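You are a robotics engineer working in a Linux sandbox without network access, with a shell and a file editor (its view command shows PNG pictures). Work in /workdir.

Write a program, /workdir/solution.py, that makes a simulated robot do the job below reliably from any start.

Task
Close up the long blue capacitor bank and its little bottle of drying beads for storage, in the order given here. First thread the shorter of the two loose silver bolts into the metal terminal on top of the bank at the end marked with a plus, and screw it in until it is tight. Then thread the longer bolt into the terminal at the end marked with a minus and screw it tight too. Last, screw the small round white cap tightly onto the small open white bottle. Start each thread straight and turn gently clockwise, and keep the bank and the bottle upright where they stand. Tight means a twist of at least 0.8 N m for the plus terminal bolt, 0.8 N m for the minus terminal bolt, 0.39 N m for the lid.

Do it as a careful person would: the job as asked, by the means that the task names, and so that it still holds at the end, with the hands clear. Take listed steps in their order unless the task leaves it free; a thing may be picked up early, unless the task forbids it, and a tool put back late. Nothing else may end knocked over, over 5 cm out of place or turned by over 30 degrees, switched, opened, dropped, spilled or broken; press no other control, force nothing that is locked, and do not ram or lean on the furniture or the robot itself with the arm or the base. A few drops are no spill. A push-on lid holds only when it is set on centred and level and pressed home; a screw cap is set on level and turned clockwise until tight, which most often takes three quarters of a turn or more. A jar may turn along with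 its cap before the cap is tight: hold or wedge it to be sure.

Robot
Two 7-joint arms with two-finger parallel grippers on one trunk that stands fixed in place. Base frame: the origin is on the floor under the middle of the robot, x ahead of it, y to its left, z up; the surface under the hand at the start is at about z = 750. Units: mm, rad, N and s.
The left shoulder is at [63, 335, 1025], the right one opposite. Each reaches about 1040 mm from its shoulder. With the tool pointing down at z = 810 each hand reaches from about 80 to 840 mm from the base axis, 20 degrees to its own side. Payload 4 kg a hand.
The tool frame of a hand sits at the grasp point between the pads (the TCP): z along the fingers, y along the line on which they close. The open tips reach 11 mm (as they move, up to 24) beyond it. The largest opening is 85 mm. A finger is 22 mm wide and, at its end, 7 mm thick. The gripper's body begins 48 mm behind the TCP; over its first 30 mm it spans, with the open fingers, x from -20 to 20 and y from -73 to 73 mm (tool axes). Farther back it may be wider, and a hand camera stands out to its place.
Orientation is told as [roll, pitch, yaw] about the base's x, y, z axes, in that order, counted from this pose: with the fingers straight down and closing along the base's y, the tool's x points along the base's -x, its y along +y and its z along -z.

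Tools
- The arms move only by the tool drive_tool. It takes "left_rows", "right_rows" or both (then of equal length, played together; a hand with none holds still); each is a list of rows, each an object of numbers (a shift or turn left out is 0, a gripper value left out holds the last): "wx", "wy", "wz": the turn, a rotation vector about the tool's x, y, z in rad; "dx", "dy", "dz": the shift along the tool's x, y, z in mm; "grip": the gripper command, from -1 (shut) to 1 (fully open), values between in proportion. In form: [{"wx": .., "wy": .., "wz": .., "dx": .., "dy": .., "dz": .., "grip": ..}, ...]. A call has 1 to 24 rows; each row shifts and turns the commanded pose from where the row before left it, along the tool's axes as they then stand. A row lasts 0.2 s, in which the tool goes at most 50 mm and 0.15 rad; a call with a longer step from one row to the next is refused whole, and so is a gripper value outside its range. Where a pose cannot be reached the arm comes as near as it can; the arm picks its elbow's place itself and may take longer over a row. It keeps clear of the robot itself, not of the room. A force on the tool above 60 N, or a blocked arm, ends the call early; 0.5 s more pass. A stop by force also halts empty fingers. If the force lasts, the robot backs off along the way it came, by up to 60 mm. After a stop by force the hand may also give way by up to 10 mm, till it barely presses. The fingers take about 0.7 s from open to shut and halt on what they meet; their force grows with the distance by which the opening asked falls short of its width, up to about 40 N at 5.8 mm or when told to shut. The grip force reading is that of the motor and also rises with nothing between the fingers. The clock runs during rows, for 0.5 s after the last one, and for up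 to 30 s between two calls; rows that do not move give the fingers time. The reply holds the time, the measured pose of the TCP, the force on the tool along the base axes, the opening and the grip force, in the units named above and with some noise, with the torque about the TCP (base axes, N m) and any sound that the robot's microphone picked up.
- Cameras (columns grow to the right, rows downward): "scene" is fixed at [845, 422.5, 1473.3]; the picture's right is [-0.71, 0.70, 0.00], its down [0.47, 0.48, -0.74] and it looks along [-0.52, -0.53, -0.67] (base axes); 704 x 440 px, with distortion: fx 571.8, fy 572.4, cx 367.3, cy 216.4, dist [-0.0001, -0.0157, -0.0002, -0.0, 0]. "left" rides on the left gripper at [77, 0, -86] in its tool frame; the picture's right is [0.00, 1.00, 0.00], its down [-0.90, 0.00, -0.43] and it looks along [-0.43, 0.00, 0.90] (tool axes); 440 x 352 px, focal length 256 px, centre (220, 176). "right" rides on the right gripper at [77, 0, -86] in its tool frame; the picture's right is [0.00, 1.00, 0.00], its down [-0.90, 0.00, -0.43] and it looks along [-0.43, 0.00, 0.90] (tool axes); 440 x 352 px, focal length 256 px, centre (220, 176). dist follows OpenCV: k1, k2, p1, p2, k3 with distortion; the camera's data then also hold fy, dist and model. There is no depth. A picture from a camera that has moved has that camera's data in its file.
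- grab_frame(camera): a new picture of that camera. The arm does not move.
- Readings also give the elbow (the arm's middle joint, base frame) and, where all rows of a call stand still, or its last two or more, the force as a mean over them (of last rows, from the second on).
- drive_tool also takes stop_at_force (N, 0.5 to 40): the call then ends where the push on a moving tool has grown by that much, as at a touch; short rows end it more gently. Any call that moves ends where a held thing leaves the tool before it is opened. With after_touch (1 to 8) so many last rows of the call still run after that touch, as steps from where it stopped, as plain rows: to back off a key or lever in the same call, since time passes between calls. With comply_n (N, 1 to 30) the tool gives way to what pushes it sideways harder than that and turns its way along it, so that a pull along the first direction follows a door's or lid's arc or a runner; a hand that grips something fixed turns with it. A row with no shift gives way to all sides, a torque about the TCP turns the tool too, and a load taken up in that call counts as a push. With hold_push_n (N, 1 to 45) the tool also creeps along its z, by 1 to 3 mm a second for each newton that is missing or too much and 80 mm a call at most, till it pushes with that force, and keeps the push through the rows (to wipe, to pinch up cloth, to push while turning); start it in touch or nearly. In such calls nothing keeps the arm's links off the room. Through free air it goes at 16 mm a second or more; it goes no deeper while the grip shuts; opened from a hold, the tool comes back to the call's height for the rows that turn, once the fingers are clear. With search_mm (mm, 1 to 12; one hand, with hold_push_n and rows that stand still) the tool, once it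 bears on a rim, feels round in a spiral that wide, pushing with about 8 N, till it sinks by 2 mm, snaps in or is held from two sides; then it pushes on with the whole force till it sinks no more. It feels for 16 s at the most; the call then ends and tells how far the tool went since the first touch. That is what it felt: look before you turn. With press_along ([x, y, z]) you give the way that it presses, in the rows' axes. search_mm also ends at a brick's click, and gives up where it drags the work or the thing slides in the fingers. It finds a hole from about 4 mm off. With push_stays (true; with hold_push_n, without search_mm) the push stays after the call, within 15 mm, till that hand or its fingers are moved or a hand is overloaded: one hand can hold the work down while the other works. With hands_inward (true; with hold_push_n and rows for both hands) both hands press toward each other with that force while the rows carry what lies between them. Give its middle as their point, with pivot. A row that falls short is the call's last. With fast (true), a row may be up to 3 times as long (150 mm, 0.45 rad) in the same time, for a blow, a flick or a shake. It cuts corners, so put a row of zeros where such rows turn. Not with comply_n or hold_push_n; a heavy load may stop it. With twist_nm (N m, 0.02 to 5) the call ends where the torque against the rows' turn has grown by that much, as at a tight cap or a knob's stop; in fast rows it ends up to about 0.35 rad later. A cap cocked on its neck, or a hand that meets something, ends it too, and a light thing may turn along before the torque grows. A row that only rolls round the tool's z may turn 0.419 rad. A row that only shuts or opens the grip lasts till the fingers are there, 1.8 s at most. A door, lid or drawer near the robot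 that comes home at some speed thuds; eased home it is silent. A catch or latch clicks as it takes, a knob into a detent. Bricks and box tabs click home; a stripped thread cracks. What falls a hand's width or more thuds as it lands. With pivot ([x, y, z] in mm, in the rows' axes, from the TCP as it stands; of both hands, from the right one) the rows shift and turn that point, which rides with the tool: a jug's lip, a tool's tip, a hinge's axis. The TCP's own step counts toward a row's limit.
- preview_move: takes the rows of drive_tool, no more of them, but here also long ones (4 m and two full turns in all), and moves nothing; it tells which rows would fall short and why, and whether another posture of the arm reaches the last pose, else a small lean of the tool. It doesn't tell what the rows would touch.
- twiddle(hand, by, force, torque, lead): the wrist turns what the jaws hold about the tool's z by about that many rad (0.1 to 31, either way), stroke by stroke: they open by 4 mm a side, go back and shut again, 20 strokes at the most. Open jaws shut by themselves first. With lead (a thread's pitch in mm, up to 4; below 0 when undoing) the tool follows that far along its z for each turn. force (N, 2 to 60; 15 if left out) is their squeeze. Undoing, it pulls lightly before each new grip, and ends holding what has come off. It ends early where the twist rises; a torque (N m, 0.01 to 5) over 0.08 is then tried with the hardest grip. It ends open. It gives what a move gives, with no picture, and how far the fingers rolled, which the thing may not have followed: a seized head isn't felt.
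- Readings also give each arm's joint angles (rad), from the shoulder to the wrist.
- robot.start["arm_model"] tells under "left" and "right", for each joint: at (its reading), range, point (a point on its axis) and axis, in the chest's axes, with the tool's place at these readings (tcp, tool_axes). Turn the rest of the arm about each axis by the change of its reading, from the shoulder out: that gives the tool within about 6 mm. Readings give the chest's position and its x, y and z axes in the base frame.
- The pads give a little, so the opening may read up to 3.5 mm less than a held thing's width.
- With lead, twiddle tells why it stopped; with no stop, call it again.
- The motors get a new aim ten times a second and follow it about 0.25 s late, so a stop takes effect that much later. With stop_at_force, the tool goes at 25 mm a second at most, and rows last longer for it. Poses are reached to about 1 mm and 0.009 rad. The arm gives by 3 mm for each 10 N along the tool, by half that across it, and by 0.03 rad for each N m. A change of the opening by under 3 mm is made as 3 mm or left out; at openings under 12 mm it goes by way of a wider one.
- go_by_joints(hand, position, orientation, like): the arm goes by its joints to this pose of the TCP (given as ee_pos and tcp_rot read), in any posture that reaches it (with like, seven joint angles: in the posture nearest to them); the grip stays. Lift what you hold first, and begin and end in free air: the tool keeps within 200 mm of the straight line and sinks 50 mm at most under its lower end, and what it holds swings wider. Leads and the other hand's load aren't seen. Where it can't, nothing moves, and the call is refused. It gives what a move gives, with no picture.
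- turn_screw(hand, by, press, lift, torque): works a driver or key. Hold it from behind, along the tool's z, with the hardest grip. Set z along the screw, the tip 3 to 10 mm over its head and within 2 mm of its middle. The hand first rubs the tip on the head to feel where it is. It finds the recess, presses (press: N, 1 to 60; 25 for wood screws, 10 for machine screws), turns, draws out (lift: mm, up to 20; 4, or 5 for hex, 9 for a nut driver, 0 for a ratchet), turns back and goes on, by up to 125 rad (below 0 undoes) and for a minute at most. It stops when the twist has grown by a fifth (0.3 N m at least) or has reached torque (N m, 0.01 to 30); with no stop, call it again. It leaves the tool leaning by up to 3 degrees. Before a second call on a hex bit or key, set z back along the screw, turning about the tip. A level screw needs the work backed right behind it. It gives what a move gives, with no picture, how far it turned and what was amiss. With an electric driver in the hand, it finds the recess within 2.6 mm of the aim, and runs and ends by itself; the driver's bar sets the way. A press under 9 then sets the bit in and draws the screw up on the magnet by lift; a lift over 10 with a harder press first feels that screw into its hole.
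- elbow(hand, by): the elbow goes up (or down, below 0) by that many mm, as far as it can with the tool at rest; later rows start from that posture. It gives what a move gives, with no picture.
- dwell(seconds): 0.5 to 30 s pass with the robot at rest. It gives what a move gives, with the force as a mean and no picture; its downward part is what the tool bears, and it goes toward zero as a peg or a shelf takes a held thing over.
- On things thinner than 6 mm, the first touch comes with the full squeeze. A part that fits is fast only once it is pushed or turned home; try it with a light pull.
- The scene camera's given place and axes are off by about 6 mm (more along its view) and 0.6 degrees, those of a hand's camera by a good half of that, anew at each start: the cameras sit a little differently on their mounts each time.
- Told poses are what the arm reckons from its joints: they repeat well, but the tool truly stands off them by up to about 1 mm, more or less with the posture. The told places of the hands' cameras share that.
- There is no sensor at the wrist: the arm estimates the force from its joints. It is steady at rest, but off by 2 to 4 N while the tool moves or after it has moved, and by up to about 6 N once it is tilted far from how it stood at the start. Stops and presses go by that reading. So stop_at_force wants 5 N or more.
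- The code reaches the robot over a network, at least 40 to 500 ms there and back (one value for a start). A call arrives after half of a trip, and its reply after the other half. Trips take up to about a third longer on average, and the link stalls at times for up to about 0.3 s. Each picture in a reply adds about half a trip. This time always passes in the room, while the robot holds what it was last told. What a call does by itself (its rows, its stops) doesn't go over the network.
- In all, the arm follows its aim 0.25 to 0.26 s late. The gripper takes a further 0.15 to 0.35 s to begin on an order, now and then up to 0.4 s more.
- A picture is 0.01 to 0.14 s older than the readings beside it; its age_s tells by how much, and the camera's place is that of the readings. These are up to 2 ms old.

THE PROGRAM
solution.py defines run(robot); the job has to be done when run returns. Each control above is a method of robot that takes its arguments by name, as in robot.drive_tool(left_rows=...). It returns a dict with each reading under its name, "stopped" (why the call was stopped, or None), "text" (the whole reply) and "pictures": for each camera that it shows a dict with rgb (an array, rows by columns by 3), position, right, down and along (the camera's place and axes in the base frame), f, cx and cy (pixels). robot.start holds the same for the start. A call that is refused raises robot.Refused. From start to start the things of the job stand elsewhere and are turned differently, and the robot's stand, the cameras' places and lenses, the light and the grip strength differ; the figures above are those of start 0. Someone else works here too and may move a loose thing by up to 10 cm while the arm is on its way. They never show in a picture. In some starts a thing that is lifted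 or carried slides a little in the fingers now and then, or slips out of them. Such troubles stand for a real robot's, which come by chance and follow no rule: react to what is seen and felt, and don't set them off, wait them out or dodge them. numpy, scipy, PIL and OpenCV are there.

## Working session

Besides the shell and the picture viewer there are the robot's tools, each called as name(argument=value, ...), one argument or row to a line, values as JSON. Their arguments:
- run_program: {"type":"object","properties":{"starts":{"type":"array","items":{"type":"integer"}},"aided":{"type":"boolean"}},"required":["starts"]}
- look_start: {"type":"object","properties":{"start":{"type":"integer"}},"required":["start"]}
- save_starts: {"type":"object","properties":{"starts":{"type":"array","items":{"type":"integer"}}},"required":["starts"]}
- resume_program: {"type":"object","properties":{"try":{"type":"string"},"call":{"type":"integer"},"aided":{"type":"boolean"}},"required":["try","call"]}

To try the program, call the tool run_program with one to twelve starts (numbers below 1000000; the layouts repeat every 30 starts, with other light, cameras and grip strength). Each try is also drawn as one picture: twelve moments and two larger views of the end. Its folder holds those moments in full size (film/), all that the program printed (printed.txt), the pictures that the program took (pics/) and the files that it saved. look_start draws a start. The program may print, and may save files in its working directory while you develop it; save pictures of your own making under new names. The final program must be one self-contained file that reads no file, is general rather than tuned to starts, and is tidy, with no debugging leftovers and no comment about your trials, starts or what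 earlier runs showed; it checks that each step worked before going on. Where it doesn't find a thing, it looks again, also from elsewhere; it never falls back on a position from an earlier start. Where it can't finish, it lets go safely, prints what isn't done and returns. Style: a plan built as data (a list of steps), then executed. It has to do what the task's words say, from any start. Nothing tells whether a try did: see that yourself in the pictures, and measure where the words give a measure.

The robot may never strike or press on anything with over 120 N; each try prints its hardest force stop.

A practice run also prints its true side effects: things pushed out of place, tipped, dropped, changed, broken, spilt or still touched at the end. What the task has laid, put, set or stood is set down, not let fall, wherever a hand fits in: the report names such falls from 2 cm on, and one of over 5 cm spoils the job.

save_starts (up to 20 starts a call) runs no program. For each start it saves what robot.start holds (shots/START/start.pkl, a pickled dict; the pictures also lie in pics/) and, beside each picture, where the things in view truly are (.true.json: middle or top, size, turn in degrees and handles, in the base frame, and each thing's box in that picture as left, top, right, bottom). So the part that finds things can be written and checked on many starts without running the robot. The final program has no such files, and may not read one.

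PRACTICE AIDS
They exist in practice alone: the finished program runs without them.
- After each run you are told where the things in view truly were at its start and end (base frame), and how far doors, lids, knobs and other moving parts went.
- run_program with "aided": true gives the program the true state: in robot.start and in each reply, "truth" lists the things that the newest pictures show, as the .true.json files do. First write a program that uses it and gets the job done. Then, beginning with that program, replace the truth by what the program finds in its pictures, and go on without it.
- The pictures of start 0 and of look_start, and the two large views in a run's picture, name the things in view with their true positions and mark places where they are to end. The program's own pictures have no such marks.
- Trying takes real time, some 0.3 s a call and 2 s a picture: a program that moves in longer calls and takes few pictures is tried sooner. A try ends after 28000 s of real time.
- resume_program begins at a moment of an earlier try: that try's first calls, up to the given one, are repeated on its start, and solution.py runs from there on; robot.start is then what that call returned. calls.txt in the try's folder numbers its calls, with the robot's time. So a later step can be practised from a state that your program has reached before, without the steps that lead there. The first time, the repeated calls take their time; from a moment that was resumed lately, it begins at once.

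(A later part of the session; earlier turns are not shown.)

```bash
cd /workdir; sed -n 1,400p solution.py | cut -c1-170
```

```text
"""Screw two bolts into a capacitor bank and a cap onto a bottle. Units: mm, rad, N, N m."""
import collections
import contextlib
import dataclasses
import functools
import itertools
import operator

import cv2
import numpy as np
from scipy.optimize import least_squares
from scipy.spatial.transform import Rotation

TABLE, NEAR_EDGE = 750.0, 130.0
MAP_MIDDLE, MAP_SPAN = np.array([560.0, 0.0, TABLE]), np.arange(-304, 305) * 2.5
BANK_TOP, BANK_RADIUS, SIGN_INWARD = TABLE + 140.0, 31.0, 49.0
TERMINAL_Z, TERMINAL_RADIUS, TERMINAL_SPAN = TABLE + 143.0, 11.0, 326.0
BOLT_LENGTH = {"short bolt": 52.0, "long bolt": 68.0}
WASHER_UP, WASHER_PLAY, WASHER_RADIUS, FLANGE_DOWN, FLANGE_RADIUS = 9.3, 3.7, 14.0, 7.0, 8.6
BOLT_SPAN = {name: length - FLANGE_DOWN - WASHER_UP for name, length in BOLT_LENGTH.items()}
PITCH, THREAD_DEPTH, THREAD_TURNS = 1.25, 8.0, 6.1
SEAT_Z = TERMINAL_Z + WASHER_UP - THREAD_DEPTH
CAP_HEIGHT, CAP_RADIUS = 12.0, 15.3
MOUTH_Z, MOUTH_AXES, BOTTLE_AXES = TABLE + 64.0, (10.5, 7.0), (20.5, 14.0)
NECK_AXES, CAPPED_Z = (12.0, 8.7), MOUTH_Z + 6.5

WIDEST, FINGERTIP, PAD_HALF_WIDTH, WRIST_BACK, CAMERA = 85.0, 23.5, 11.0, 310.0, np.array([77.0, 0.0, -86.0])
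STRETCH, FARTHEST_LOOK, SLANT, STEEP = (258.0, 728.0), 640.0, 0.65, 0.2
BACK_OFF, LIFT, OVER_BANK, SWING_HEIGHT = 70.0, 25.0, 205.0, TABLE + 310.0
BOLT_TWIST, CAP_TWIST, TRIES = 0.8, 0.39, 7
OUTLOOKS = ([(490, 420, 0), (330, 280, -90), (440, 230, 0), (600, 170, 0), (400, -20, -90)],
            [(490, -330, 0), (330, -280, 90), (440, -200, 0), (600, -130, 0), (400, -60, 90)])
TRUNK = [(np.array([x, y]), np.array([back, y]), 50.0, top)
         for x, back, y, top in [(20, -400, 0, 2000), (60, 60, 330, 1025), (60, 60, -330, 1025)]]
UP = np.array([0.0, 0.0, 1.0])
QUARTER = np.pi / 2
by_score = operator.itemgetter(0)


class Setback(Exception):
    """A step did not work out; it may be tried again."""


class OutOfReach(Setback):
    """An arm fell short of a pose."""


class Hopeless(Setback):
    """A step cannot be done from where the robot stands."""


def turn(vector):
    return Rotation.from_rotvec(vector).as_matrix()


def turn_of(matrix):
    return Rotation.from_matrix(matrix).as_rotvec()


def heading(angle):
    angle = np.asarray(angle, float)
    return np.stack([np.cos(angle), np.sin(angle), 0 * angle], -1)


def bearing(vector):
    return np.arctan2(vector[..., 1], vector[..., 0])


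def at_height(point, z):
    return np.array([point[0], point[1], z], float)


def apart(a, b):
    return np.hypot(a[0] - b[0], a[1] - b[1])


def wrap(angle):
    return (angle + np.pi) % (2 * np.pi) - np.pi


def ramp(value, zero, one):
    return np.clip((value - zero) / (one - zero), 0, 1)


def unit(vector):
    return vector / np.linalg.norm(vector)


def rigid(matrix):
    u, _, vt = np.linalg.svd(np.array(matrix, float))
    return u @ vt


def pointing(angle, dip=QUARTER):
    """Tool axes that point along a bearing, dip below level, with the camera above or ahead."""
    x = np.sin(dip) * heading(angle) + np.cos(dip) * UP
    z = np.cos(dip) * heading(angle) - np.sin(dip) * UP
    return np.stack([x, np.cross(z, x), z], -1)


class View:
    """A hand camera's picture; error is that camera's mounting error in its own axes."""

    def __init__(self, picture, error=np.zeros(6)):
        self.picture = picture
        self.rgb = np.asarray(picture["rgb"], np.float32)
        axes = rigid([picture["right"], picture["down"], picture["along"]])
        self.place = np.array(picture["position"], float) + error[:3] @ axes
        self.axes = turn(error[3:]) @ axes
        self.focal, self.middle = picture["f"], np.array([picture["cx"], picture["cy"]])

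    def project(self, points):
        local = (points - self.place) @ self.axes.T
        return local[..., :2] / np.maximum(local[..., 2:], 1.0) * self.focal + self.middle

    def on_plane(self, pixel, z):
        return self.behind(self.place + np.append((pixel - self.middle) / self.focal, 1.0) @ self.axes, z)

    def behind(self, points, z):
        """Where the lines of sight through points meet the level z."""
        rays = points - self.place
        return self.place + rays * (z - self.place[2]) / rays[..., 2:]

    def sees(self, points, margin=2):
        pixels = self.project(points)
        return ((pixels > margin) & (pixels < np.array(self.rgb.shape[1::-1]) - 1 - margin)).all(-1)

    def colours(self, points):
        pixels = self.project(points).astype(np.float32)
        found = cv2.remap(self.rgb, pixels, None, cv2.INTER_CUBIC, borderMode=cv2.BORDER_REPLICATE)
        return found.clip(0, 255)

    def pixel_size(self, point):
        return np.linalg.norm(point - self.place) / self.focal


class Patch:
    """A view redrawn as from straight above, true to scale at the height of centre."""

    def __init__(self, view, centre, half, step):
        self.step = step
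        span = np.arange(-round(half / step), round(half / step) + 1) * step
        self.points = np.dstack([*np.meshgrid(span, span), np.zeros((len(span),) * 2)]) + centre
        self.rgb, self.seen = view.colours(self.points), view.sees(self.points)
        self.grey = self.rgb.mean(-1) + 4
        self.pixel = max(view.pixel_size(at_height(view.place, centre[2])), 0.8)
        tone = cv2.GaussianBlur(np.sqrt(self.rgb + 4), (0, 0), max(0.6 * self.pixel / step, 0.7))
        down, right = np.gradient(tone, step / self.pixel, axis=(0, 1))
        slope = right + 1j * down
        power, direction = (abs(slope) ** 2).sum(-1), (slope ** 2).sum(-1) * self.seen
        strongest = cv2.dilate(power, np.ones((2 * round(self.pixel / step) + 1,) * 2))
        self.edges, self.grain, self.busy = direction / (strongest + 0.04), direction / (power + 0.01), power / (power + 0.15)

    def follows(self, a, b, angle):
        t = np.linspace(0, 2 * np.pi, 256, endpoint=False)
        rim = (a * np.cos(t) + 1j * b * np.sin(t)) * np.exp(1j * angle) / self.step
        normal = np.exp(2j * (angle + np.arctan2(a * np.sin(t), b * np.cos(t))))
        half = int(a / self.step) + 1
        kernel = np.zeros((2 * half + 1,) * 2, np.complex64)
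        np.add.at(kernel, (np.rint(rim.imag).astype(int) + half, np.rint(rim.real).astype(int) + half), normal / len(t))
        return sum(cv2.filter2D(part(self.edges).astype(np.float32), -1, part(kernel).copy()) for part in (np.real, np.imag))

    def outline(self, a, b=None, angle=0.0):
        """How well an edge follows an ellipse about each point, and none runs just outside it."""
        b, gap = b or a, 2.5 * self.pixel
        return self.follows(a, b, angle) - 0.7 * self.follows(a + gap, b + gap, angle).clip(0)

    def mean(self, values, outer, inner=-1.0):
        span = np.arange(-int(outer / self.step), int(outer / self.step) + 1) * self.step
        radius = np.hypot(*np.meshgrid(span, span))
        kernel = ((radius <= outer) & (radius > inner)).astype(np.float32)
        return cv2.filter2D(values.astype(np.float32), -1, kernel / kernel.sum())

    def roughness(self, outer, inner=-1.0):
        mean = self.mean(self.grey, outer, inner)
        return np.sqrt(np.maximum(self.mean(self.grey ** 2, outer, inner) / mean ** 2 - 1, 0))

    def glints(self):
        """How much fine detail each point shows, as bright metal does; a straight edge counts half, a shadow not at all."""
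        def blur(values, pixels):
            return cv2.GaussianBlur(np.float32(values), (0, 0), pixels * self.pixel / self.step)

        fine = blur(np.sqrt(self.grey), 0.7) - blur(np.sqrt(self.grey), 2)
        down, right = np.gradient(fine, self.step / self.pixel)
        detail, power = blur(fine ** 2, 1), blur(right ** 2 + down ** 2, 2)
        corner = power - np.hypot(blur(right ** 2 - down ** 2, 2), blur(2 * right * down, 2))
        return (detail / (detail + 0.02) + corner / (corner + 0.1 * power + 0.002)) / 2

    def blue(self):
        return self.rgb[..., 2] > 1.25 * self.rgb[..., :2].max(-1) + 4

    def plain(self):
        return self.rgb.min(-1) + 12 > 0.45 * self.rgb.max(-1)

    def peaks(self, score, least):
        size = 2 * int(12 / self.step) + 1
        top = (score > least) & (score >= cv2.dilate(score, np.ones((size, size), np.uint8)))
        return sorted(zip(score[top], self.points[top]), key=by_score, reverse=True)


def on_table(patch):
    return ramp(patch.mean(patch.plain() & (patch.grey > 0.3 * np.median(patch.grey)), 27, 18), 0.5, 0.8)


def terminal_score(layer, z=TERMINAL_Z, radius=TERMINAL_RADIUS):
    patch = layer(z)
    blue = patch.blue()
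    return (patch.outline(radius) * ramp(patch.mean(blue, radius + 15, radius + 3), 0.1, 0.35)
            * ramp(patch.mean(blue, 9), 0.7, 0.3))


def bolt_score(layer):
    foot, flanges = layer(TABLE + WASHER_UP), []
    for length in BOLT_LENGTH.values():
        head = layer(TABLE + length - 6)
        flanges.append(cv2.dilate(head.outline(FLANGE_RADIUS), np.ones((3, 3))).clip(0)
                       * ramp(head.roughness(8), 0.03, 0.08) * ramp(head.mean(head.plain(), 8), 0.5, 0.8))
    return np.sqrt(foot.outline(WASHER_RADIUS).clip(0) * np.max(flanges, 0)) * on_table(foot)


def cap_score(layer, z=TABLE + CAP_HEIGHT):
    patch = layer(z)
    lighter = patch.mean(patch.grey, 12) / patch.mean(patch.grey, 21, 17)
    return (patch.outline(CAP_RADIUS) * ramp(patch.roughness(11), 0.13, 0.07) * on_table(patch)
            * patch.mean(patch.plain(), 12) * ramp(lighter, 0.85, 1.0))


def mouth_score(layer):
    patch = layer(MOUTH_Z)
    oval = np.max([patch.outline(*MOUTH_AXES, angle) for angle in np.arange(8) * np.pi / 8], 0)
    darker = patch.mean(patch.grey, 5) / patch.mean(patch.grey, 15, 11.5)
    return (oval * ramp(darker, 0.6, 0.35) * ramp(patch.roughness(16, 12), 0.45, 0.25)
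            * ramp(patch.mean(patch.plain(), 16, 11), 0.6, 0.9))


KINDS = {
    "terminal": (terminal_score, TERMINAL_Z),
    "washer": (lambda layer: terminal_score(layer, SEAT_Z + 2, WASHER_RADIUS), SEAT_Z + 2),
    "bolt": (bolt_score, TABLE + WASHER_UP),
    "cap": (cap_score, TABLE + CAP_HEIGHT),
    "bottle": (mouth_score, MOUTH_Z),
    "capped bottle": (lambda layer: cap_score(layer, CAPPED_Z), CAPPED_Z),
}


def fit_outline(view, guess, search, a, b=None):
    """Centre and quality of the level circle or ellipse near guess; the arc toward the camera does not count."""
    patch = Patch(view, guess, search + a + 6, 0.4)
    near = np.linalg.norm(patch.points - guess, axis=-1) <= search
    angles = np.arange(12) * np.pi / 12 if b else [0.0]
    scores = np.array([patch.outline(a, b, angle) * near for angle in angles])
    best = np.unravel_index(scores.argmax(), scores.shape)
    centre, angle, grown = patch.points[best[1:]].copy(), angles[best[0]], 0.0
    t = np.linspace(0, 2 * np.pi, 120, endpoint=False)
    for reach in (1.8, 1.2):
        rim = np.c_[a * np.cos(t), (b or a) * np.sin(t), 0 * t] @ turn(angle * UP).T
        normal = heading(angle + np.arctan2(a * np.sin(t), (b or a) * np.cos(t)))
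        offsets = grown + np.linspace(-reach, reach, 41) * patch.pixel
        profile = view.colours(centre + rim[:, None] + normal[:, None] * offsets[:, None])
        slope = np.linalg.norm(np.gradient(cv2.GaussianBlur(profile, (0, 0), 3, sigmaY=1), axis=1), axis=-1)
        edge = slope.argmax(1)
        hidden = normal @ (view.place - centre) > 0.12 * (view.place[2] - centre[2]) + 0.25 * apart(view.place, centre)
        used = (edge > 3) & (edge < 37) & ~hidden
        if used.sum() < 20:
            return centre, 0.0
        model = np.c_[normal[:, :2], np.ones(len(t)), np.cross(rim, normal)[:, 2]][used]
        prior = np.array([0.0, 0.0, 1.0, 1.0])
        fit = least_squares(lambda x: np.r_[model @ x - offsets[edge[used]], prior * x],
                            np.zeros(4), loss="cauchy", f_scale=0.2 * patch.pixel)
        centre[:2] += fit.x[:2]
        grown, angle = fit.x[2], angle + fit.x[3]
    agreeing = (abs(fit.fun[:-4]) < 0.35 * patch.pixel).sum() / (~hidden).sum()
    return centre, agreeing * ramp(scores.max(), 0.1, 0.25)


def sight(view, what, guess, search, *half_axes):
    """Centre of a round or oval thing that should be near guess."""
    centre, quality = fit_outline(view, guess, search, *half_axes)
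    if quality < 0.3:
        raise Setback(f"the {what} is not where it was")
    return centre


def mount_error(views, centres):
    """The camera's mounting error from several sightings of one point, and the misfit left."""
    pixels = [view.project(centre) for view, centre in zip(views, centres)]

    def misfit(x):
        seen = [View(view.picture, x[:6]).on_plane(pixel, centres[0][2])[:2] for view, pixel in zip(views, pixels)]
        return np.r_[np.ravel(seen - x[6:]), x[:3] / 25, x[3:6] / 0.05]

    fit = least_squares(misfit, np.r_[np.zeros(6), centres[0][:2]], loss="soft_l1", f_scale=0.3, x_scale="jac")
    return fit.x[:6], at_height(fit.x[6:], centres[0][2]), abs(fit.fun[:-6]).max()


def score_map(view, kind, centre, half, step):
    score, height = KINDS[kind]
    layer = functools.lru_cache(None)(lambda z: Patch(view, at_height(centre, z), half, step))
    return layer(height), score(layer)


def support(views, kind, point):
    """How much the better two of the three steepest views of point show such a thing there."""
    views = sorted((view for view in views if view.sees(point, 10)), key=lambda view: apart(view.place, point) / (view.place - point)[2])
    scores = [0.0, 0.0]
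    for view in views[:3]:
        patch, score = score_map(view, kind, point, 45, 1.0)
        scores.append(score[np.linalg.norm(patch.points - point, axis=-1) < 7].max())
    return np.mean(sorted(scores)[-2:])


def distinct(peaks, gap):
    """The places of the peaks that lie over the table, best first, without those that are near a better one."""
    places = []
    for _, place in sorted(peaks, key=by_score, reverse=True):
        if place[0] > NEAR_EDGE and all(apart(place, other) > gap for other in places):
            places.append(place)
    return places


def spots(views, kind):
    """Places where some view shows what may be such a thing."""
    maps = (score_map(view, kind, view.on_plane(view.middle, TABLE), 380, 1.25) for view in views)
    return distinct([peak for patch, score in maps for peak in patch.peaks(score, 0.12)[:4]], 12)


def candidates(views, kind):
    """Support and place of each spot, best first."""
    return sorted(((support(views, kind, place), place) for place in spots(views, kind)), key=by_score, reverse=True)


def bolt_shape(axis, length, play):
    """Rim points of a bolt's shank, washer, nut, flange and head, from its middle; axis runs from tip to head."""
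    across, t = unit(np.cross(axis, [0.3, 0.1, 1.0])), np.arange(24)[:, None] * np.pi / 12
    rim = np.cos(t) * across + np.sin(t) * np.cross(axis, across)
    sizes = [(0, length - 7, 4), (WASHER_UP + play - 1.6, WASHER_UP + play, WASHER_RADIUS), (10, 18, 7),
             (length - 8, length - 6, FLANGE_RADIUS), (length - 6, length - 0.5, 7)]
    return np.array([np.r_[low * axis + radius * rim, high * axis + radius * rim] for low, high, radius in sizes]) - length / 2 * axis


def bolt_postures(length, upright):
    """Height of a bolt's middle over what it rests on, and its possible axes: on its tip, or lying on washer and flange."""
    if upright:
        return length / 2, [UP]
    slope = np.arctan2(WASHER_RADIUS - FLANGE_RADIUS, length - FLANGE_DOWN - WASHER_UP)
    axes = np.cos(slope) * heading(np.arange(120) * np.pi / 60) - np.sin(slope) * UP
    return FLANGE_RADIUS + (length / 2 - FLANGE_DOWN) * np.sin(slope), axes


def correlate(image, kernel):
    return cv2.matchTemplate(np.asarray(image, np.float32), np.asarray(kernel, np.float32), cv2.TM_CCORR)


def silhouette_match(view, middle, shapes, search, shine):
    """For each shape and level shift: how well edges follow its outline and, by shine, glints fill it; and how much is in sight."""
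    flats = (view.behind(middle + shapes, middle[2]) - middle)[..., :2]
    half, found = int(abs(flats).max()) + 9, []
    patch = Patch(view, middle, half + search, 1.0)
    bank = cv2.morphologyEx(patch.blue().astype(np.uint8), cv2.MORPH_OPEN, np.ones((5, 5)))
    free = (1 - cv2.dilate(bank, np.ones((7, 7))) * (middle[2] < BANK_TOP)) * patch.seen
    glints = patch.glints() * free
    for flat in flats:
        mask = np.zeros((4 * half + 2,) * 2, np.uint8)
        for corners in np.rint((flat + half + 0.25) * 32).astype(np.int32):
            cv2.fillConvexPoly(mask, cv2.convexHull(corners), 1, shift=4)
        mask = cv2.resize(mask.astype(np.float32), None, fx=0.5, fy=0.5, interpolation=cv2.INTER_AREA)
        down, right = np.gradient(cv2.GaussianBlur(mask, (0, 0), 0.7))
        rim = np.hypot(down, right)
        outline = (right + 1j * down) ** 2 / (rim + 1e-6) / rim.sum()
        band = abs(cv2.distanceTransform((mask < 0.5).astype(np.uint8), cv2.DIST_L2, 3) - 2.5 * patch.pixel - 3) < 2
        edges = cv2.dilate(sum(correlate(part(patch.grain) * free, part(outline)) for part in (np.real, np.imag)), np.ones((3, 3)))
        edges -= 0.5 * correlate(patch.busy * free, band / band.sum())
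        filled = correlate(glints, mask / mask.sum() - band / band.sum())
        found.append(((1 - shine) * edges + shine * filled, correlate(free, rim / rim.sum())))
    return np.swapaxes(found, 0, 1)


def shape_match(views, foot, height, shapes, search, shine=0.0):
    """How much the views show one of the shapes at a height over a point near foot; then that point, and which shape."""
    middle, total, weights = foot + height * UP, np.zeros((len(shapes),) + (2 * search + 1,) * 2), 0.3
    for view in views:
        if view.sees(middle, 20) and apart(view.place, middle) < 1.5 * (view.place[2] - foot[2]):
            match, in_sight = silhouette_match(view, middle, shapes, search, shine)
            weight = in_sight * min(1.0, 1.2 / view.pixel_size(middle)) ** 2
            total, weights = total + weight * match, weights + weight * in_sight
    score = total / weights
    best, y, x = np.unravel_index(score.argmax(), score.shape)
    rows, columns = np.indices(score.shape[1:]) - search
    crest = ramp(score[best], score.max() - 0.1, score.max()) * (np.hypot(rows + search - y, columns + search - x) < 4)
    return score.max(), foot + [np.average(columns, weights=crest), np.average(rows, weights=crest), 0], best


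def bolt_match(views, foot, length, upright=True, search=8):
    """How much the views show a bolt of that length near foot; then the point under its middle, and its axis."""
    height, axes = bolt_postures(length, upright)
    shapes = np.array([bolt_shape(axis, length, play) for play in ([0.0] if upright else [0.0, WASHER_PLAY]) for axis in axes])
    score, foot, best = shape_match(views, foot, height, shapes, search, shine=0.0 if upright else 0.6)
    return score, foot, axes[best % len(axes)]
```

```bash
cd /workdir; sed -n 400,860p solution.py | cut -c1-170
```

```text
def bottle_match(views, place, capped):
    """How much the views show the bottle near place; then its mouth, and the bearing of its long axis."""
    angles, rim = np.arange(20) * np.pi / 20, heading(np.arange(24) * np.pi / 12)
    neck = (CAP_RADIUS, CAP_RADIUS) if capped else NECK_AXES
    parts = [[(0, BOTTLE_AXES), (45, BOTTLE_AXES), (56, (16.0, 13.5))], [(56, neck), (60, neck), (70 if capped else 64, neck)]]
    shape = np.array([np.vstack([rim * [*half_axes, 0] + (z - 32) * UP for z, half_axes in part]) for part in parts])
    score, foot, best = shape_match(views, at_height(place, TABLE), 32, np.array([shape @ turn(angle * UP).T for angle in angles]), 8)
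    return score, at_height(foot, MOUTH_Z), angles[best]


def bolt_swing(view, flange, span, forward):
    """The turn by which a bolt that is held at its flange has left the upright, told by the near rim of its washer."""
    ahead, aside = np.mgrid[-60:61, -25:26].reshape(2, -1, 1) * 0.008
    swings, washer = ahead * np.cross(forward, UP) + aside * forward, flange - span * UP
    rim = (WASHER_RADIUS * heading(bearing(forward) + np.linspace(-1.5, 1.5, 31)) - span * UP) @ np.swapaxes(turn(swings), 1, 2)
    patch = Patch(view, washer, 60, 0.4)
    flat = (view.behind(flange + rim, washer[2]) - patch.points[0, 0]) / patch.step
    cells = np.rint(flat).astype(int).clip(0, len(patch.points) - 1)
    normal = 1j * np.gradient(flat[..., 0] + 1j * flat[..., 1], axis=1)
    match = (patch.edges[cells[..., 1], cells[..., 0]] * (abs(normal) / normal) ** 2).real.mean(1)
    return swings[(match - 0.15 * np.linalg.norm(swings, axis=1)).argmax()]


def cross_bar(views, terminal, other):
    """How dark the cross bar of the sign beside a terminal is, as a share of its long bar."""
    along = unit(at_height(other - terminal, 0))
    span = np.arange(-24, 25) * 0.5
    grid = at_height(terminal, BANK_TOP) + (SIGN_INWARD + span[None, :, None]) * along + span[:, None, None] * np.cross(UP, along)
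    bar = np.zeros((23, 23))
    for columns in (slice(1, 8), slice(15, 22)):
        bar[10:13, columns], bar[5:8, columns], bar[15:18, columns] = -2, 1, 1
    sums = np.zeros(2)
    for view in views:
        tone = np.log(view.colours(grid)[..., 2] + 10)
        tone = np.minimum(tone, np.median(tone) + 0.1)
        long_bar, cross = correlate(tone, bar), correlate(tone, bar.T)
        best = (long_bar + 0.5 * cross.clip(0)).argmax()
        sums += cross.flat[best], long_bar.flat[best]
    return sums[0] / max(sums[1], 4.0)


def bare_table(views):
    """A patch of the table; then which of its points some view shows bare, and which are in sight at all."""
    free = seen = np.zeros((len(MAP_SPAN),) * 2, np.uint8)
    for view in views:
        patch = Patch(view, MAP_MIDDLE, MAP_SPAN[-1], MAP_SPAN[1] - MAP_SPAN[0])
        near = patch.seen & (np.linalg.norm(patch.points - view.place, axis=-1) < 620)
        calm = near & (patch.mean(patch.busy, 5) < 0.25) & patch.plain()
        if calm.sum() > 100:
            shade = np.log((cv2.blur(patch.rgb, (3, 3)) + 8) / (np.median(patch.rgb[calm], 0) + 8))
            alike = calm & (abs(shade - shade[..., 1:2]).max(-1) < 0.22) & (shade[..., 1] > -0.9)
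            free = free | cv2.morphologyEx(alike.astype(np.uint8), cv2.MORPH_OPEN, np.ones((7, 7)))
            seen = seen | near
    return patch, free, seen


def table_cells(point, radius):
    """Which points of that patch lie near point."""
    x, y, _ = MAP_MIDDLE - point
    return np.hypot(*np.meshgrid(MAP_SPAN + x, MAP_SPAN + y)) < radius


def fresh_spots(was_free, views, near):
    """Points of the table that were bare and are no longer; first those with bare table all round and close to near."""
    patch, free, seen = bare_table(views)
    score = patch.mean(was_free & seen & (1 - free), 20) * (0.3 + patch.mean(free, 58, 44))
    return distinct([(height / (200 + apart(place, near)), place) for height, place in patch.peaks(score, 0.15)], 40)


def other_things(views, bare):
    """Points of the table, 20 mm apart, that no view shows bare; the table is bare round the point bare."""
    patch, free, seen = bare_table(views)
    points, labels = patch.points, cv2.connectedComponents(free)[1]
    around = labels[(free > 0) & (np.linalg.norm(points - bare, axis=-1) < 100)]
    if not len(around):
        return np.zeros((0, 3))
    table, hull = (labels == np.bincount(around).argmax()).astype(np.uint8), np.zeros_like(free)
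    inland = cv2.erode(table, np.ones((17, 17)))
    if inland.any():
        cv2.fillConvexPoly(hull, cv2.convexHull(cv2.findNonZero(inland)), 1)
    things = cv2.morphologyEx(hull & seen & (1 - table), cv2.MORPH_OPEN, np.ones((9, 9)))
    return points[::8, ::8][(things - cv2.erode(things, np.ones((17, 17))))[::8, ::8] > 0]


BODY_BALLS = np.array(
    [(0, 51, -62, 17), (0, -51, -62, 17), (0, 0, -62, 20), (0, 0, -125, 42), (80, 0, -100, 24), (0, 0, -175, 46), (55, 0, -160, 30)]
    + [(43 * np.cos(t), 43 * np.sin(t), -92, 11) for t in np.arange(12) * np.pi / 6])
JOINT_FREEDOM = np.array([1, 1, 0.1, 1, 1, 1, 1])


def off_line(points, start, end):
    """Level offset of points from the line between start and end."""
    along, offset = np.subtract(end, start)[:2], points[..., :2] - start[:2]
    return offset - np.clip(offset @ along / (along @ along + 1e-9), 0, 1)[..., None] * along


def beside(points, start, end):
    return np.linalg.norm(off_line(points, start, end), axis=-1)


def clearance(balls, posts, table=True):
    """Least gap between balls (x, y, z, radius) and upright posts and walls or the table."""
    gap = balls[..., 2] - (TABLE if table else -np.inf)
    for start, end, radius, top in posts:
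        out, above = beside(balls, start, end) - radius, balls[..., 2] - top
        gap = np.minimum(gap, np.where((out > 0) & (above > 0), np.hypot(out, above), np.maximum(out, above)))
    return (gap - balls[..., 3]).min(-1)


def hand_balls(position, axes, opening):
    """Balls that fill the hand: first four for the fingers, then the body with its camera."""
    fingers = [(0, side * (opening / 2 + out), z, 11) for side in (1, -1) for out, z in [(-2, 8), (19, -23)]]
    balls = np.r_[fingers, BODY_BALLS]
    centres = position[..., None, :] + balls[:, :3] @ np.swapaxes(axes, -1, -2)
    return np.concatenate([centres, np.broadcast_to(balls[:, 3:], centres.shape[:-1] + (1,))], -1)


def roll_pitch_yaw(axes):
    return Rotation.from_matrix(axes @ np.diag([-1.0, 1.0, -1.0])).as_euler("xyz").tolist()


def row(shift=(0, 0, 0), rotation=(0, 0, 0)):
    return dict(zip(("dx", "dy", "dz", "wx", "wy", "wz"), map(float, (*shift, *rotation))))


def grip_row(opening):
    return {"grip": float(np.clip(opening / 42.5 - 1, -1, 1))}


class Link:
    """The line to the robot, with the newest readings."""

    def __init__(self, robot):
        self.robot, self.readings = robot, robot.start

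    def call(self, tool, **arguments):
        try:
            self.readings = getattr(self.robot, tool)(**arguments)
        except self.robot.Refused as reason:
            raise Setback(f"the robot refused: {reason}") from reason
        return self.readings

    def drive(self, rows, **options):
        """Play rows ({arm: rows}); tells whether the call was stopped early."""
        count = max(map(len, rows.values()))
        for first in range(0, count, 24):
            part = {f"{arm.name}_rows": (own + [{}] * (count - len(own)))[first:first + 24] for arm, own in rows.items()}
            if self.call("drive_tool", **part, **options)["stopped"]:
                return True
        return False


class Arm:
    """One arm with its joint model, its gripper and its camera."""

    def __init__(self, link, name):
        self.link, self.name, self.camera_error, self.load = link, name, np.zeros(6), None
        start = link.robot.start
        model, chest, axes = start["arm_model"][name], np.array(start["chest position"]), np.array(start["chest axes"])
        self.rest, self.limits = np.array(model["at"]), np.array(model["range"]).T
        self.pivots, self.hinges = np.array(model["point"]) @ axes + chest, np.array(model["axis"]) @ axes
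        self.rest_tcp, self.rest_axes = np.array(model["tcp"]) @ axes + chest, rigid(np.array(model["tool_axes"]) @ axes).T
        self.shoulder, self.spin = self.pivots[1], np.sign(self.hinges[6] @ self.rest_axes[:, 2])
        berth = np.array([480.0, 1.75 * self.shoulder[1], SWING_HEIGHT])
        self.berth = berth, pointing(self.facing(berth))

    def read(self, what):
        return np.array(self.link.readings[f"{self.name}_{what}"], float)

    @property
    def position(self):
        return self.read("ee_pos")

    @property
    def axes(self):
        return Rotation.from_euler("xyz", self.read("tcp_rot")).as_matrix() @ np.diag([-1.0, 1.0, -1.0])

    @property
    def opening(self):
        return float(self.read("opening"))

    @property
    def hanging(self):
        """How far a held thing may reach below the fingertips, should it slide."""
        return self.load.hanging if self.load else 0.0

    def still_holds(self):
        return self.load is not None and self.opening > self.load.width - 5

    def check_load(self):
        if self.load and not self.still_holds():
            raise Setback(f"the {self.load.name} slipped from the fingers")

    def view(self):
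        return View(self.link.robot.grab_frame(camera=self.name)["pictures"][self.name], self.camera_error)

    @property
    def angle(self):
        """The bearing of the camera's side of the hand."""
        return bearing(np.cross(self.axes[:, 1], -UP))

    def twist(self, point):
        """The clockwise torque that the hand puts on what it holds, about the upright line through point."""
        return self.read("wrist_torque")[2] + np.cross(self.position - point, self.read("contact_force"))[2] / 1000

    def facing(self, point):
        return bearing(point - self.shoulder)

    def ease(self, position, axes):
        """Zero for a pose out of reach, else about one: less if the arm has to stretch or fold far."""
        stretch = np.linalg.norm(position - WRIST_BACK * axes[..., 2] - self.shoulder, axis=-1)
        return ramp(stretch, STRETCH[0], 300) * (stretch < STRETCH[1]) * (1 - 0.1 * ramp(stretch, 450, STRETCH[1]))

    def frames(self, joints):
        """TCP, tool axes, joint pivots and joint hinges for each row of joint angles."""
        rotation, shift, pivots, hinges = np.eye(3)[None], np.zeros((len(joints), 3)), [], []
        for pivot, hinge, angles in zip(self.pivots, self.hinges, (joints - self.rest).T):
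            pivots.append(rotation @ pivot + shift)
            rotation = rotation @ turn(np.outer(angles, hinge))
            hinges.append(rotation @ hinge)
            shift = pivots[-1] - rotation @ pivot
        return rotation @ self.rest_tcp + shift, rotation @ self.rest_axes, np.stack(pivots, 1), np.stack(hinges, 1)

    def solve(self, positions, axes, joints, rounds=40):
        """Joint angles that reach the poses from the given ones, and which of them do."""
        for _ in range(rounds):
            tcp, tool, pivots, hinges = self.frames(joints)
            error = np.c_[(positions - tcp) / 400, turn_of(axes @ np.swapaxes(tool, 1, 2))]
            moves = np.concatenate([np.cross(hinges, tcp[:, None] - pivots) / 400, hinges], -1) * JOINT_FREEDOM[:, None]
            step = (moves @ np.linalg.solve(np.swapaxes(moves, 1, 2) @ moves + 0.002 * np.eye(6), error[..., None]))[..., 0]
            step /= np.maximum(abs(step).max(1, keepdims=True) / 0.4, 1)
            joints = np.clip(joints + step * JOINT_FREEDOM, self.limits[0] + 0.04, self.limits[1] - 0.04)
        return joints, abs(error).max(1) < 0.004

    def follow(self, poses, scatter):
        """Joint angles along a series of poses, sought from a raised elbow, and which series are reached."""
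        position, axes = poses[0]
        joints = scatter + [0, 0.6, 0, 1.6, 0, 0.6, 0]
        facing = self.facing(position - WRIST_BACK * axes[..., 2])
        joints[:, 0] -= self.spin * facing
        joints[:, 6] -= self.spin * wrap(bearing(np.cross(axes[..., 1], -UP)) - facing)
        series, reached = [], True
        for pose in poses:
            joints, there = self.solve(*pose, joints)
            reached = reached & there & (abs(joints - series[-1]).max(1) < 1.8 if series else True)
            series.append(joints)
        return series, reached

    def slack(self, series):
        return np.min([np.minimum(joints - self.limits[0], self.limits[1] - joints).min(1) for joints in series], 0)

    def link_balls(self, joints):
        """Balls that fill the upper arm, the forearm and the wrist."""
        pivots = self.frames(joints)[2]
        centres = np.stack([pivots[:, i] + share * (pivots[:, j] - pivots[:, i])
                            for i, j, count in ((1, 3, 6), (3, 5, 5), (5, 6, 3)) for share in np.arange(count) / count][3:], 1)
        return np.concatenate([centres, np.full(centres.shape[:-1] + (1,), 50.0)], -1)

    def rows_to(self, position, axes, step=40.0):
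        """Rows for a straight move; the wrist rolls the way that its last joint allows."""
        start, now = self.position, self.axes
        change = now.T @ axes
        roll = np.arctan2(change[1, 0] - change[0, 1], change[0, 0] + change[1, 1])
        swing = turn_of(change @ turn(-roll * UP))
        last = self.read("joint angles")[6] + self.spin * (roll - now[2, 2] * wrap(self.facing(position) - self.facing(start)))
        roll += self.spin * (wrap(last) - last)
        count = int(max(np.linalg.norm(position - start) / step, np.hypot(roll, np.linalg.norm(swing)) / 0.14)) + 1
        path = [now @ turn(swing * i / count) @ turn(roll * UP * i / count) for i in range(count + 1)]
        return [row(a.T @ (position - start) / count, turn_of(a.T @ b)) for a, b in zip(path, path[1:])]

    def rows_about(self, point, angle, sink=0.0, step=0.14):
        """Rows that turn the tool clockwise about the upright line through point."""
        count = int(abs(angle) / step) + 1
        offset = self.position - point
        shift = turn(-angle / count * UP) @ offset - offset - sink / count * UP
        return [row(shift @ self.axes, -angle / count * UP @ self.axes)] * count

    def drive(self, rows, **options):
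        return self.link.drive({self: rows}, **options)

    def turn_about(self, point, angle, sink=0.0, **options):
        """Turn clockwise about the upright line through point; gives how far the hand got."""
        before = self.angle
        self.drive(self.rows_about(point, angle, sink), **options)
        return wrap(before - self.angle - angle / 2) + angle / 2

    def move(self, position, axes=None, step=40.0, within=None, **options):
        """Go straight to a pose; with within, correct until the TCP is that near."""
        axes = self.axes if axes is None else axes
        for _ in range(4):
            if self.drive(self.rows_to(position, axes, step) + [{}], **options):
                raise Setback(f"the {self.name} hand was {self.link.readings['stopped']}")
            miss = np.linalg.norm(self.position - position)
            if miss < (within or 4.0):
                break
        if miss > 8:
            raise OutOfReach(f"the {self.name} hand cannot reach {np.round(position)}")

    def glide(self, path):
        """Go through a series of poses that lie close together."""
        self.drive([row((path[0][0] - self.position) @ self.axes / 6)] * 6)
        self.check_load()
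        rows = [row(a.T @ (there - here), turn_of(a.T @ b)) for (here, a), (there, b) in zip(path, path[1:])]
        if self.drive(rows, stop_at_force=15):
            raise Setback(f"the {self.name} hand was {self.link.readings['stopped']}")

    def feel_down(self, most, force=5.0):
        """Go down until the fingertips, or what they hold, meet something; tells whether they did."""
        self.check_load()
        count = min(int(most), 24)
        touched = self.drive([row(-most / count * UP @ self.axes)] * count, stop_at_force=force)
        self.check_load()
        return touched

    def touch_down(self, most):
        if not self.feel_down(most):
            raise Setback(f"the {self.name} hand met nothing on its way down")

    def rise(self, height):
        count = int(height / 10) + 1
        self.drive([row(height / count * UP @ self.axes)] * count + [{}])

    def grip(self, opening):
        self.drive([grip_row(opening), {}, {}])
        return self.opening

    def take(self, what, width, tolerance=2.5):
        if abs(self.grip(0) - width) > tolerance:
            raise Setback(f"the {self.name} hand missed the {what}")

    def let_go(self):
        held, self.load = self.load, None
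        if held or self.read("grasp_force") > 5 or self.opening < 5:
            self.grip(self.opening + 14)

    def swing_to(self, position, axes, joints):
        """Change over to a planned posture in free air; tells whether the robot did."""
        try:
            self.link.call("go_by_joints", hand=self.name, position=position.tolist(),
                           orientation=roll_pitch_yaw(axes), like=joints.tolist())
        except Setback:
            return False
        return np.linalg.norm(self.position - position) < 15

    def swing_upright(self, position, axes):
        """Go to a pose in free air with the elbow raised, where all joints have room."""
        joints = self.follow([(position[None], axes[None])], np.zeros((1, 7)))[0][0][0]
        if abs(joints - self.read("joint angles")).max() < 0.9 or not self.swing_to(position, axes, joints):
            self.move(position, axes)


@dataclasses.dataclass
class Load:
    """A thing in the fingers: its centre is told in the tool's axes, and righting turns these so that it hangs upright."""

    name: str
    width: float
    hanging: float
    origin: tuple
    centre: np.ndarray
    righting: np.ndarray

    def allow_for(self, swing, axes):
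        """Note a held bolt's swing about its flange, seen with the tool at axes; tells whether it was enough to matter."""
        if np.linalg.norm(swing) < 0.05:
            return False
        self.centre = self.centre + BOLT_SPAN[self.name] * (UP - turn(swing) @ UP) @ axes
        self.righting = self.righting @ turn(-swing @ axes)
        return True


Reach = collections.namedtuple("Reach", "merit arm offset axes depth")
Move = collections.namedtuple("Move", "merit arm start goal upright opening joints way_in path way_out")
Lean = collections.namedtuple("Lean", "dip stroke favour")
Hold = collections.namedtuple("Hold", "dip past low swing opening passing")
Turning = collections.namedtuple("Turning", "first stroke dip favour")
Stance = collections.namedtuple("Stance", "merit holder turner hold angle joints turning gateway")

HAND_COLUMN = np.array([(0, 0, 0, 40), (0, 0, 100, 105), (0, 0, 200, 70), (0, 0, WRIST_BACK, 60)])
LEANS = [Lean(QUARTER, np.pi, 1.0)] + [Lean(QUARTER - lean, 2 * np.pi / 3, 0.9 - 0.5 * lean) for lean in (0.15, 0.3, 0.45, 0.6)]
GRIP_DEPTHS = [(24.0, 1.0), (16.0, 0.5), (8.0, 0.2)]
SLIDES = [((0.0, -0.6), 1.0), ((0.0, 0.6), 1.0), ((0.0, 0.0), 0.8), ((-0.6, -0.6), 0.7), ((0.6, 0.6), 0.7)]
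WASHER_HOLDS = [(Hold(dip=np.radians(10), past=6.0, low=BANK_TOP + 1, swing=swing, opening=40.0, passing=TABLE + 200), liking)
                for swing, liking in [(0.46, 1.0), (0.37, 0.2), (0.25, 0.04)]]
BOTTLE_HOLD = Hold(dip=np.radians(10), past=10.0, low=TABLE + 27, swing=0.0, opening=51.0, passing=TABLE + 230)
WASHER_WAYS = [(hold, [Turning(first, hold.swing, dip, favour * liking) for first in (QUARTER, -QUARTER)
                       for dip, favour in [(QUARTER, 1.0), (QUARTER - 0.1, 0.5)]]) for hold, liking in WASHER_HOLDS]
CAP_TURNINGS = [Turning(first, stroke, QUARTER, favour * (1 - 0.1 * abs(first - stroke / 2)))
                for stroke, favour in [(QUARTER, 1.0), (QUARTER / 2, 0.6)]
                for first in np.linspace(stroke - 2.2, 2.2, 9)]


def side_pose(point, angle, hold, back=0.0, lift=0.0):
    """Pose of a nearly level hand whose lowest pad corner lies a little past the axis at point."""
    axes = pointing(angle, hold.dip)
    corner = at_height(point, hold.low + lift) + (hold.past - back) * heading(angle)
    return corner - axes @ [-PAD_HALF_WIDTH, 0, FINGERTIP], axes


def tips_at(point, angle, dip=QUARTER):
    """Pose of a hand from above whose shut fingertips are at point."""
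    axes = pointing(angle, dip)
    return point - FINGERTIP * axes[..., 2], axes


def gap_between(balls, others):
    offsets = balls[..., :, None, :3] - others[..., None, :, :3]
    return (np.linalg.norm(offsets, axis=-1) - balls[..., :, None, 3] - others[..., None, :, 3]).min((-1, -2))


def reach_down(arm, posts, place, rise, depth, dip, opening):
    """The roomiest way to bring the pads, to a depth, round a point that is rise above place, with place in sight."""
    aside = np.radians(np.arange(-150, 151, 10))
    axes = pointing(arm.facing(place) + aside, dip)
    offsets = rise * UP + (depth - FINGERTIP) * axes[..., 2]
    room = clearance(hand_balls(place + offsets, axes, opening), posts, table=False)
    sight_line = place + np.linspace(0, 1, 9)[:, None] * (offsets + axes @ CAMERA + (depth + 15) * UP)[:, None]
    in_sight = clearance(np.pad(sight_line, [(0, 0), (0, 0), (0, 1)]), posts, table=False)
    merits = ramp(room, 0, 15) * ramp(in_sight, 4, 14) * (1 - 0.05 * abs(aside)) * (1 + 0.1 * ramp(room, 15, 40))
    merits *= arm.ease(place + offsets, axes) * arm.ease(at_height(place, TABLE + 230), axes)
    best = merits.argmax()
    return Reach(merits[best], arm, offsets[best], axes[best], depth)


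def leans(arms, point):
    """Merit, arm and lean of each way to turn something from above with the fingertips at point."""
    return [(lean.favour * arm.ease(*tips_at(point, arm.facing(point) + np.array([0, lean.stroke / 2]), lean.dip)).min(), arm, lean)
            for arm in arms for lean in LEANS]


def gateway(turner, point, angle, height, obstacles):
    """Merit and place of the better spot beside the holding hand by which the upper one comes and goes."""
    found = []
    for side in (QUARTER, -QUARTER):
        place = at_height(point + 130 * heading(angle + side), height)
        path = np.pad(np.linspace(turner.berth[0], place, 12), [(0, 0), (0, 1)])
        gap = gap_between(np.vstack(path[:, None] + HAND_COLUMN), obstacles)
        found.append((ramp(gap, 0, 30) * turner.ease(place, pointing(0.0)) * (1 - apart(place, turner.berth[0]) / 1e4), place))
    return max(found, key=by_score)


def postures(arm, posts, poses, opening, resting=0):
    """Merit of each series of poses from a posture of its own; then that posture, and balls for the arm and the hand."""
    scatter = np.random.default_rng(0).uniform(-1, 1, (len(poses[0][0]), 7)) * [0.6, 0.3, 1.2, 0.2, 2.5, 1.5, 2.5]
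    joints, reached = arm.follow(poses, scatter)
    links = np.stack([arm.link_balls(posture) for posture in joints], 1)
    hands = np.stack([hand_balls(*pose, opening) for pose in poses], 1)
    merits = np.clip([reached, clearance(hands[..., resting:, :], posts, table=False).min(1) / 8,
                      clearance(links, posts).min(1) / 50, arm.slack(joints) / 0.4,
                      ramp(arm.frames(joints[2])[2][:, 3, 2], TABLE + 150, TABLE + 450)], 0, 1).prod(0)
    return merits, joints[0], links, hands


def descent(arm, position, axes):
    """The poses by which a hand comes down to a pose from free air; the first is drawn in where the arm would overstretch."""
    entry, above = (position + (height - position[0, 2]) * UP for height in (SWING_HEIGHT, TABLE + OVER_BANK))
    wrist = entry - WRIST_BACK * axes[..., 2] - arm.shoulder
    entry -= 1.2 * (np.linalg.norm(wrist, axis=-1, keepdims=True) + 20 - STRETCH[1]).clip(0) * heading(bearing(wrist))
    return [(place, axes) for place in (entry, above, position - 40 * axes[..., 2], position)]
```

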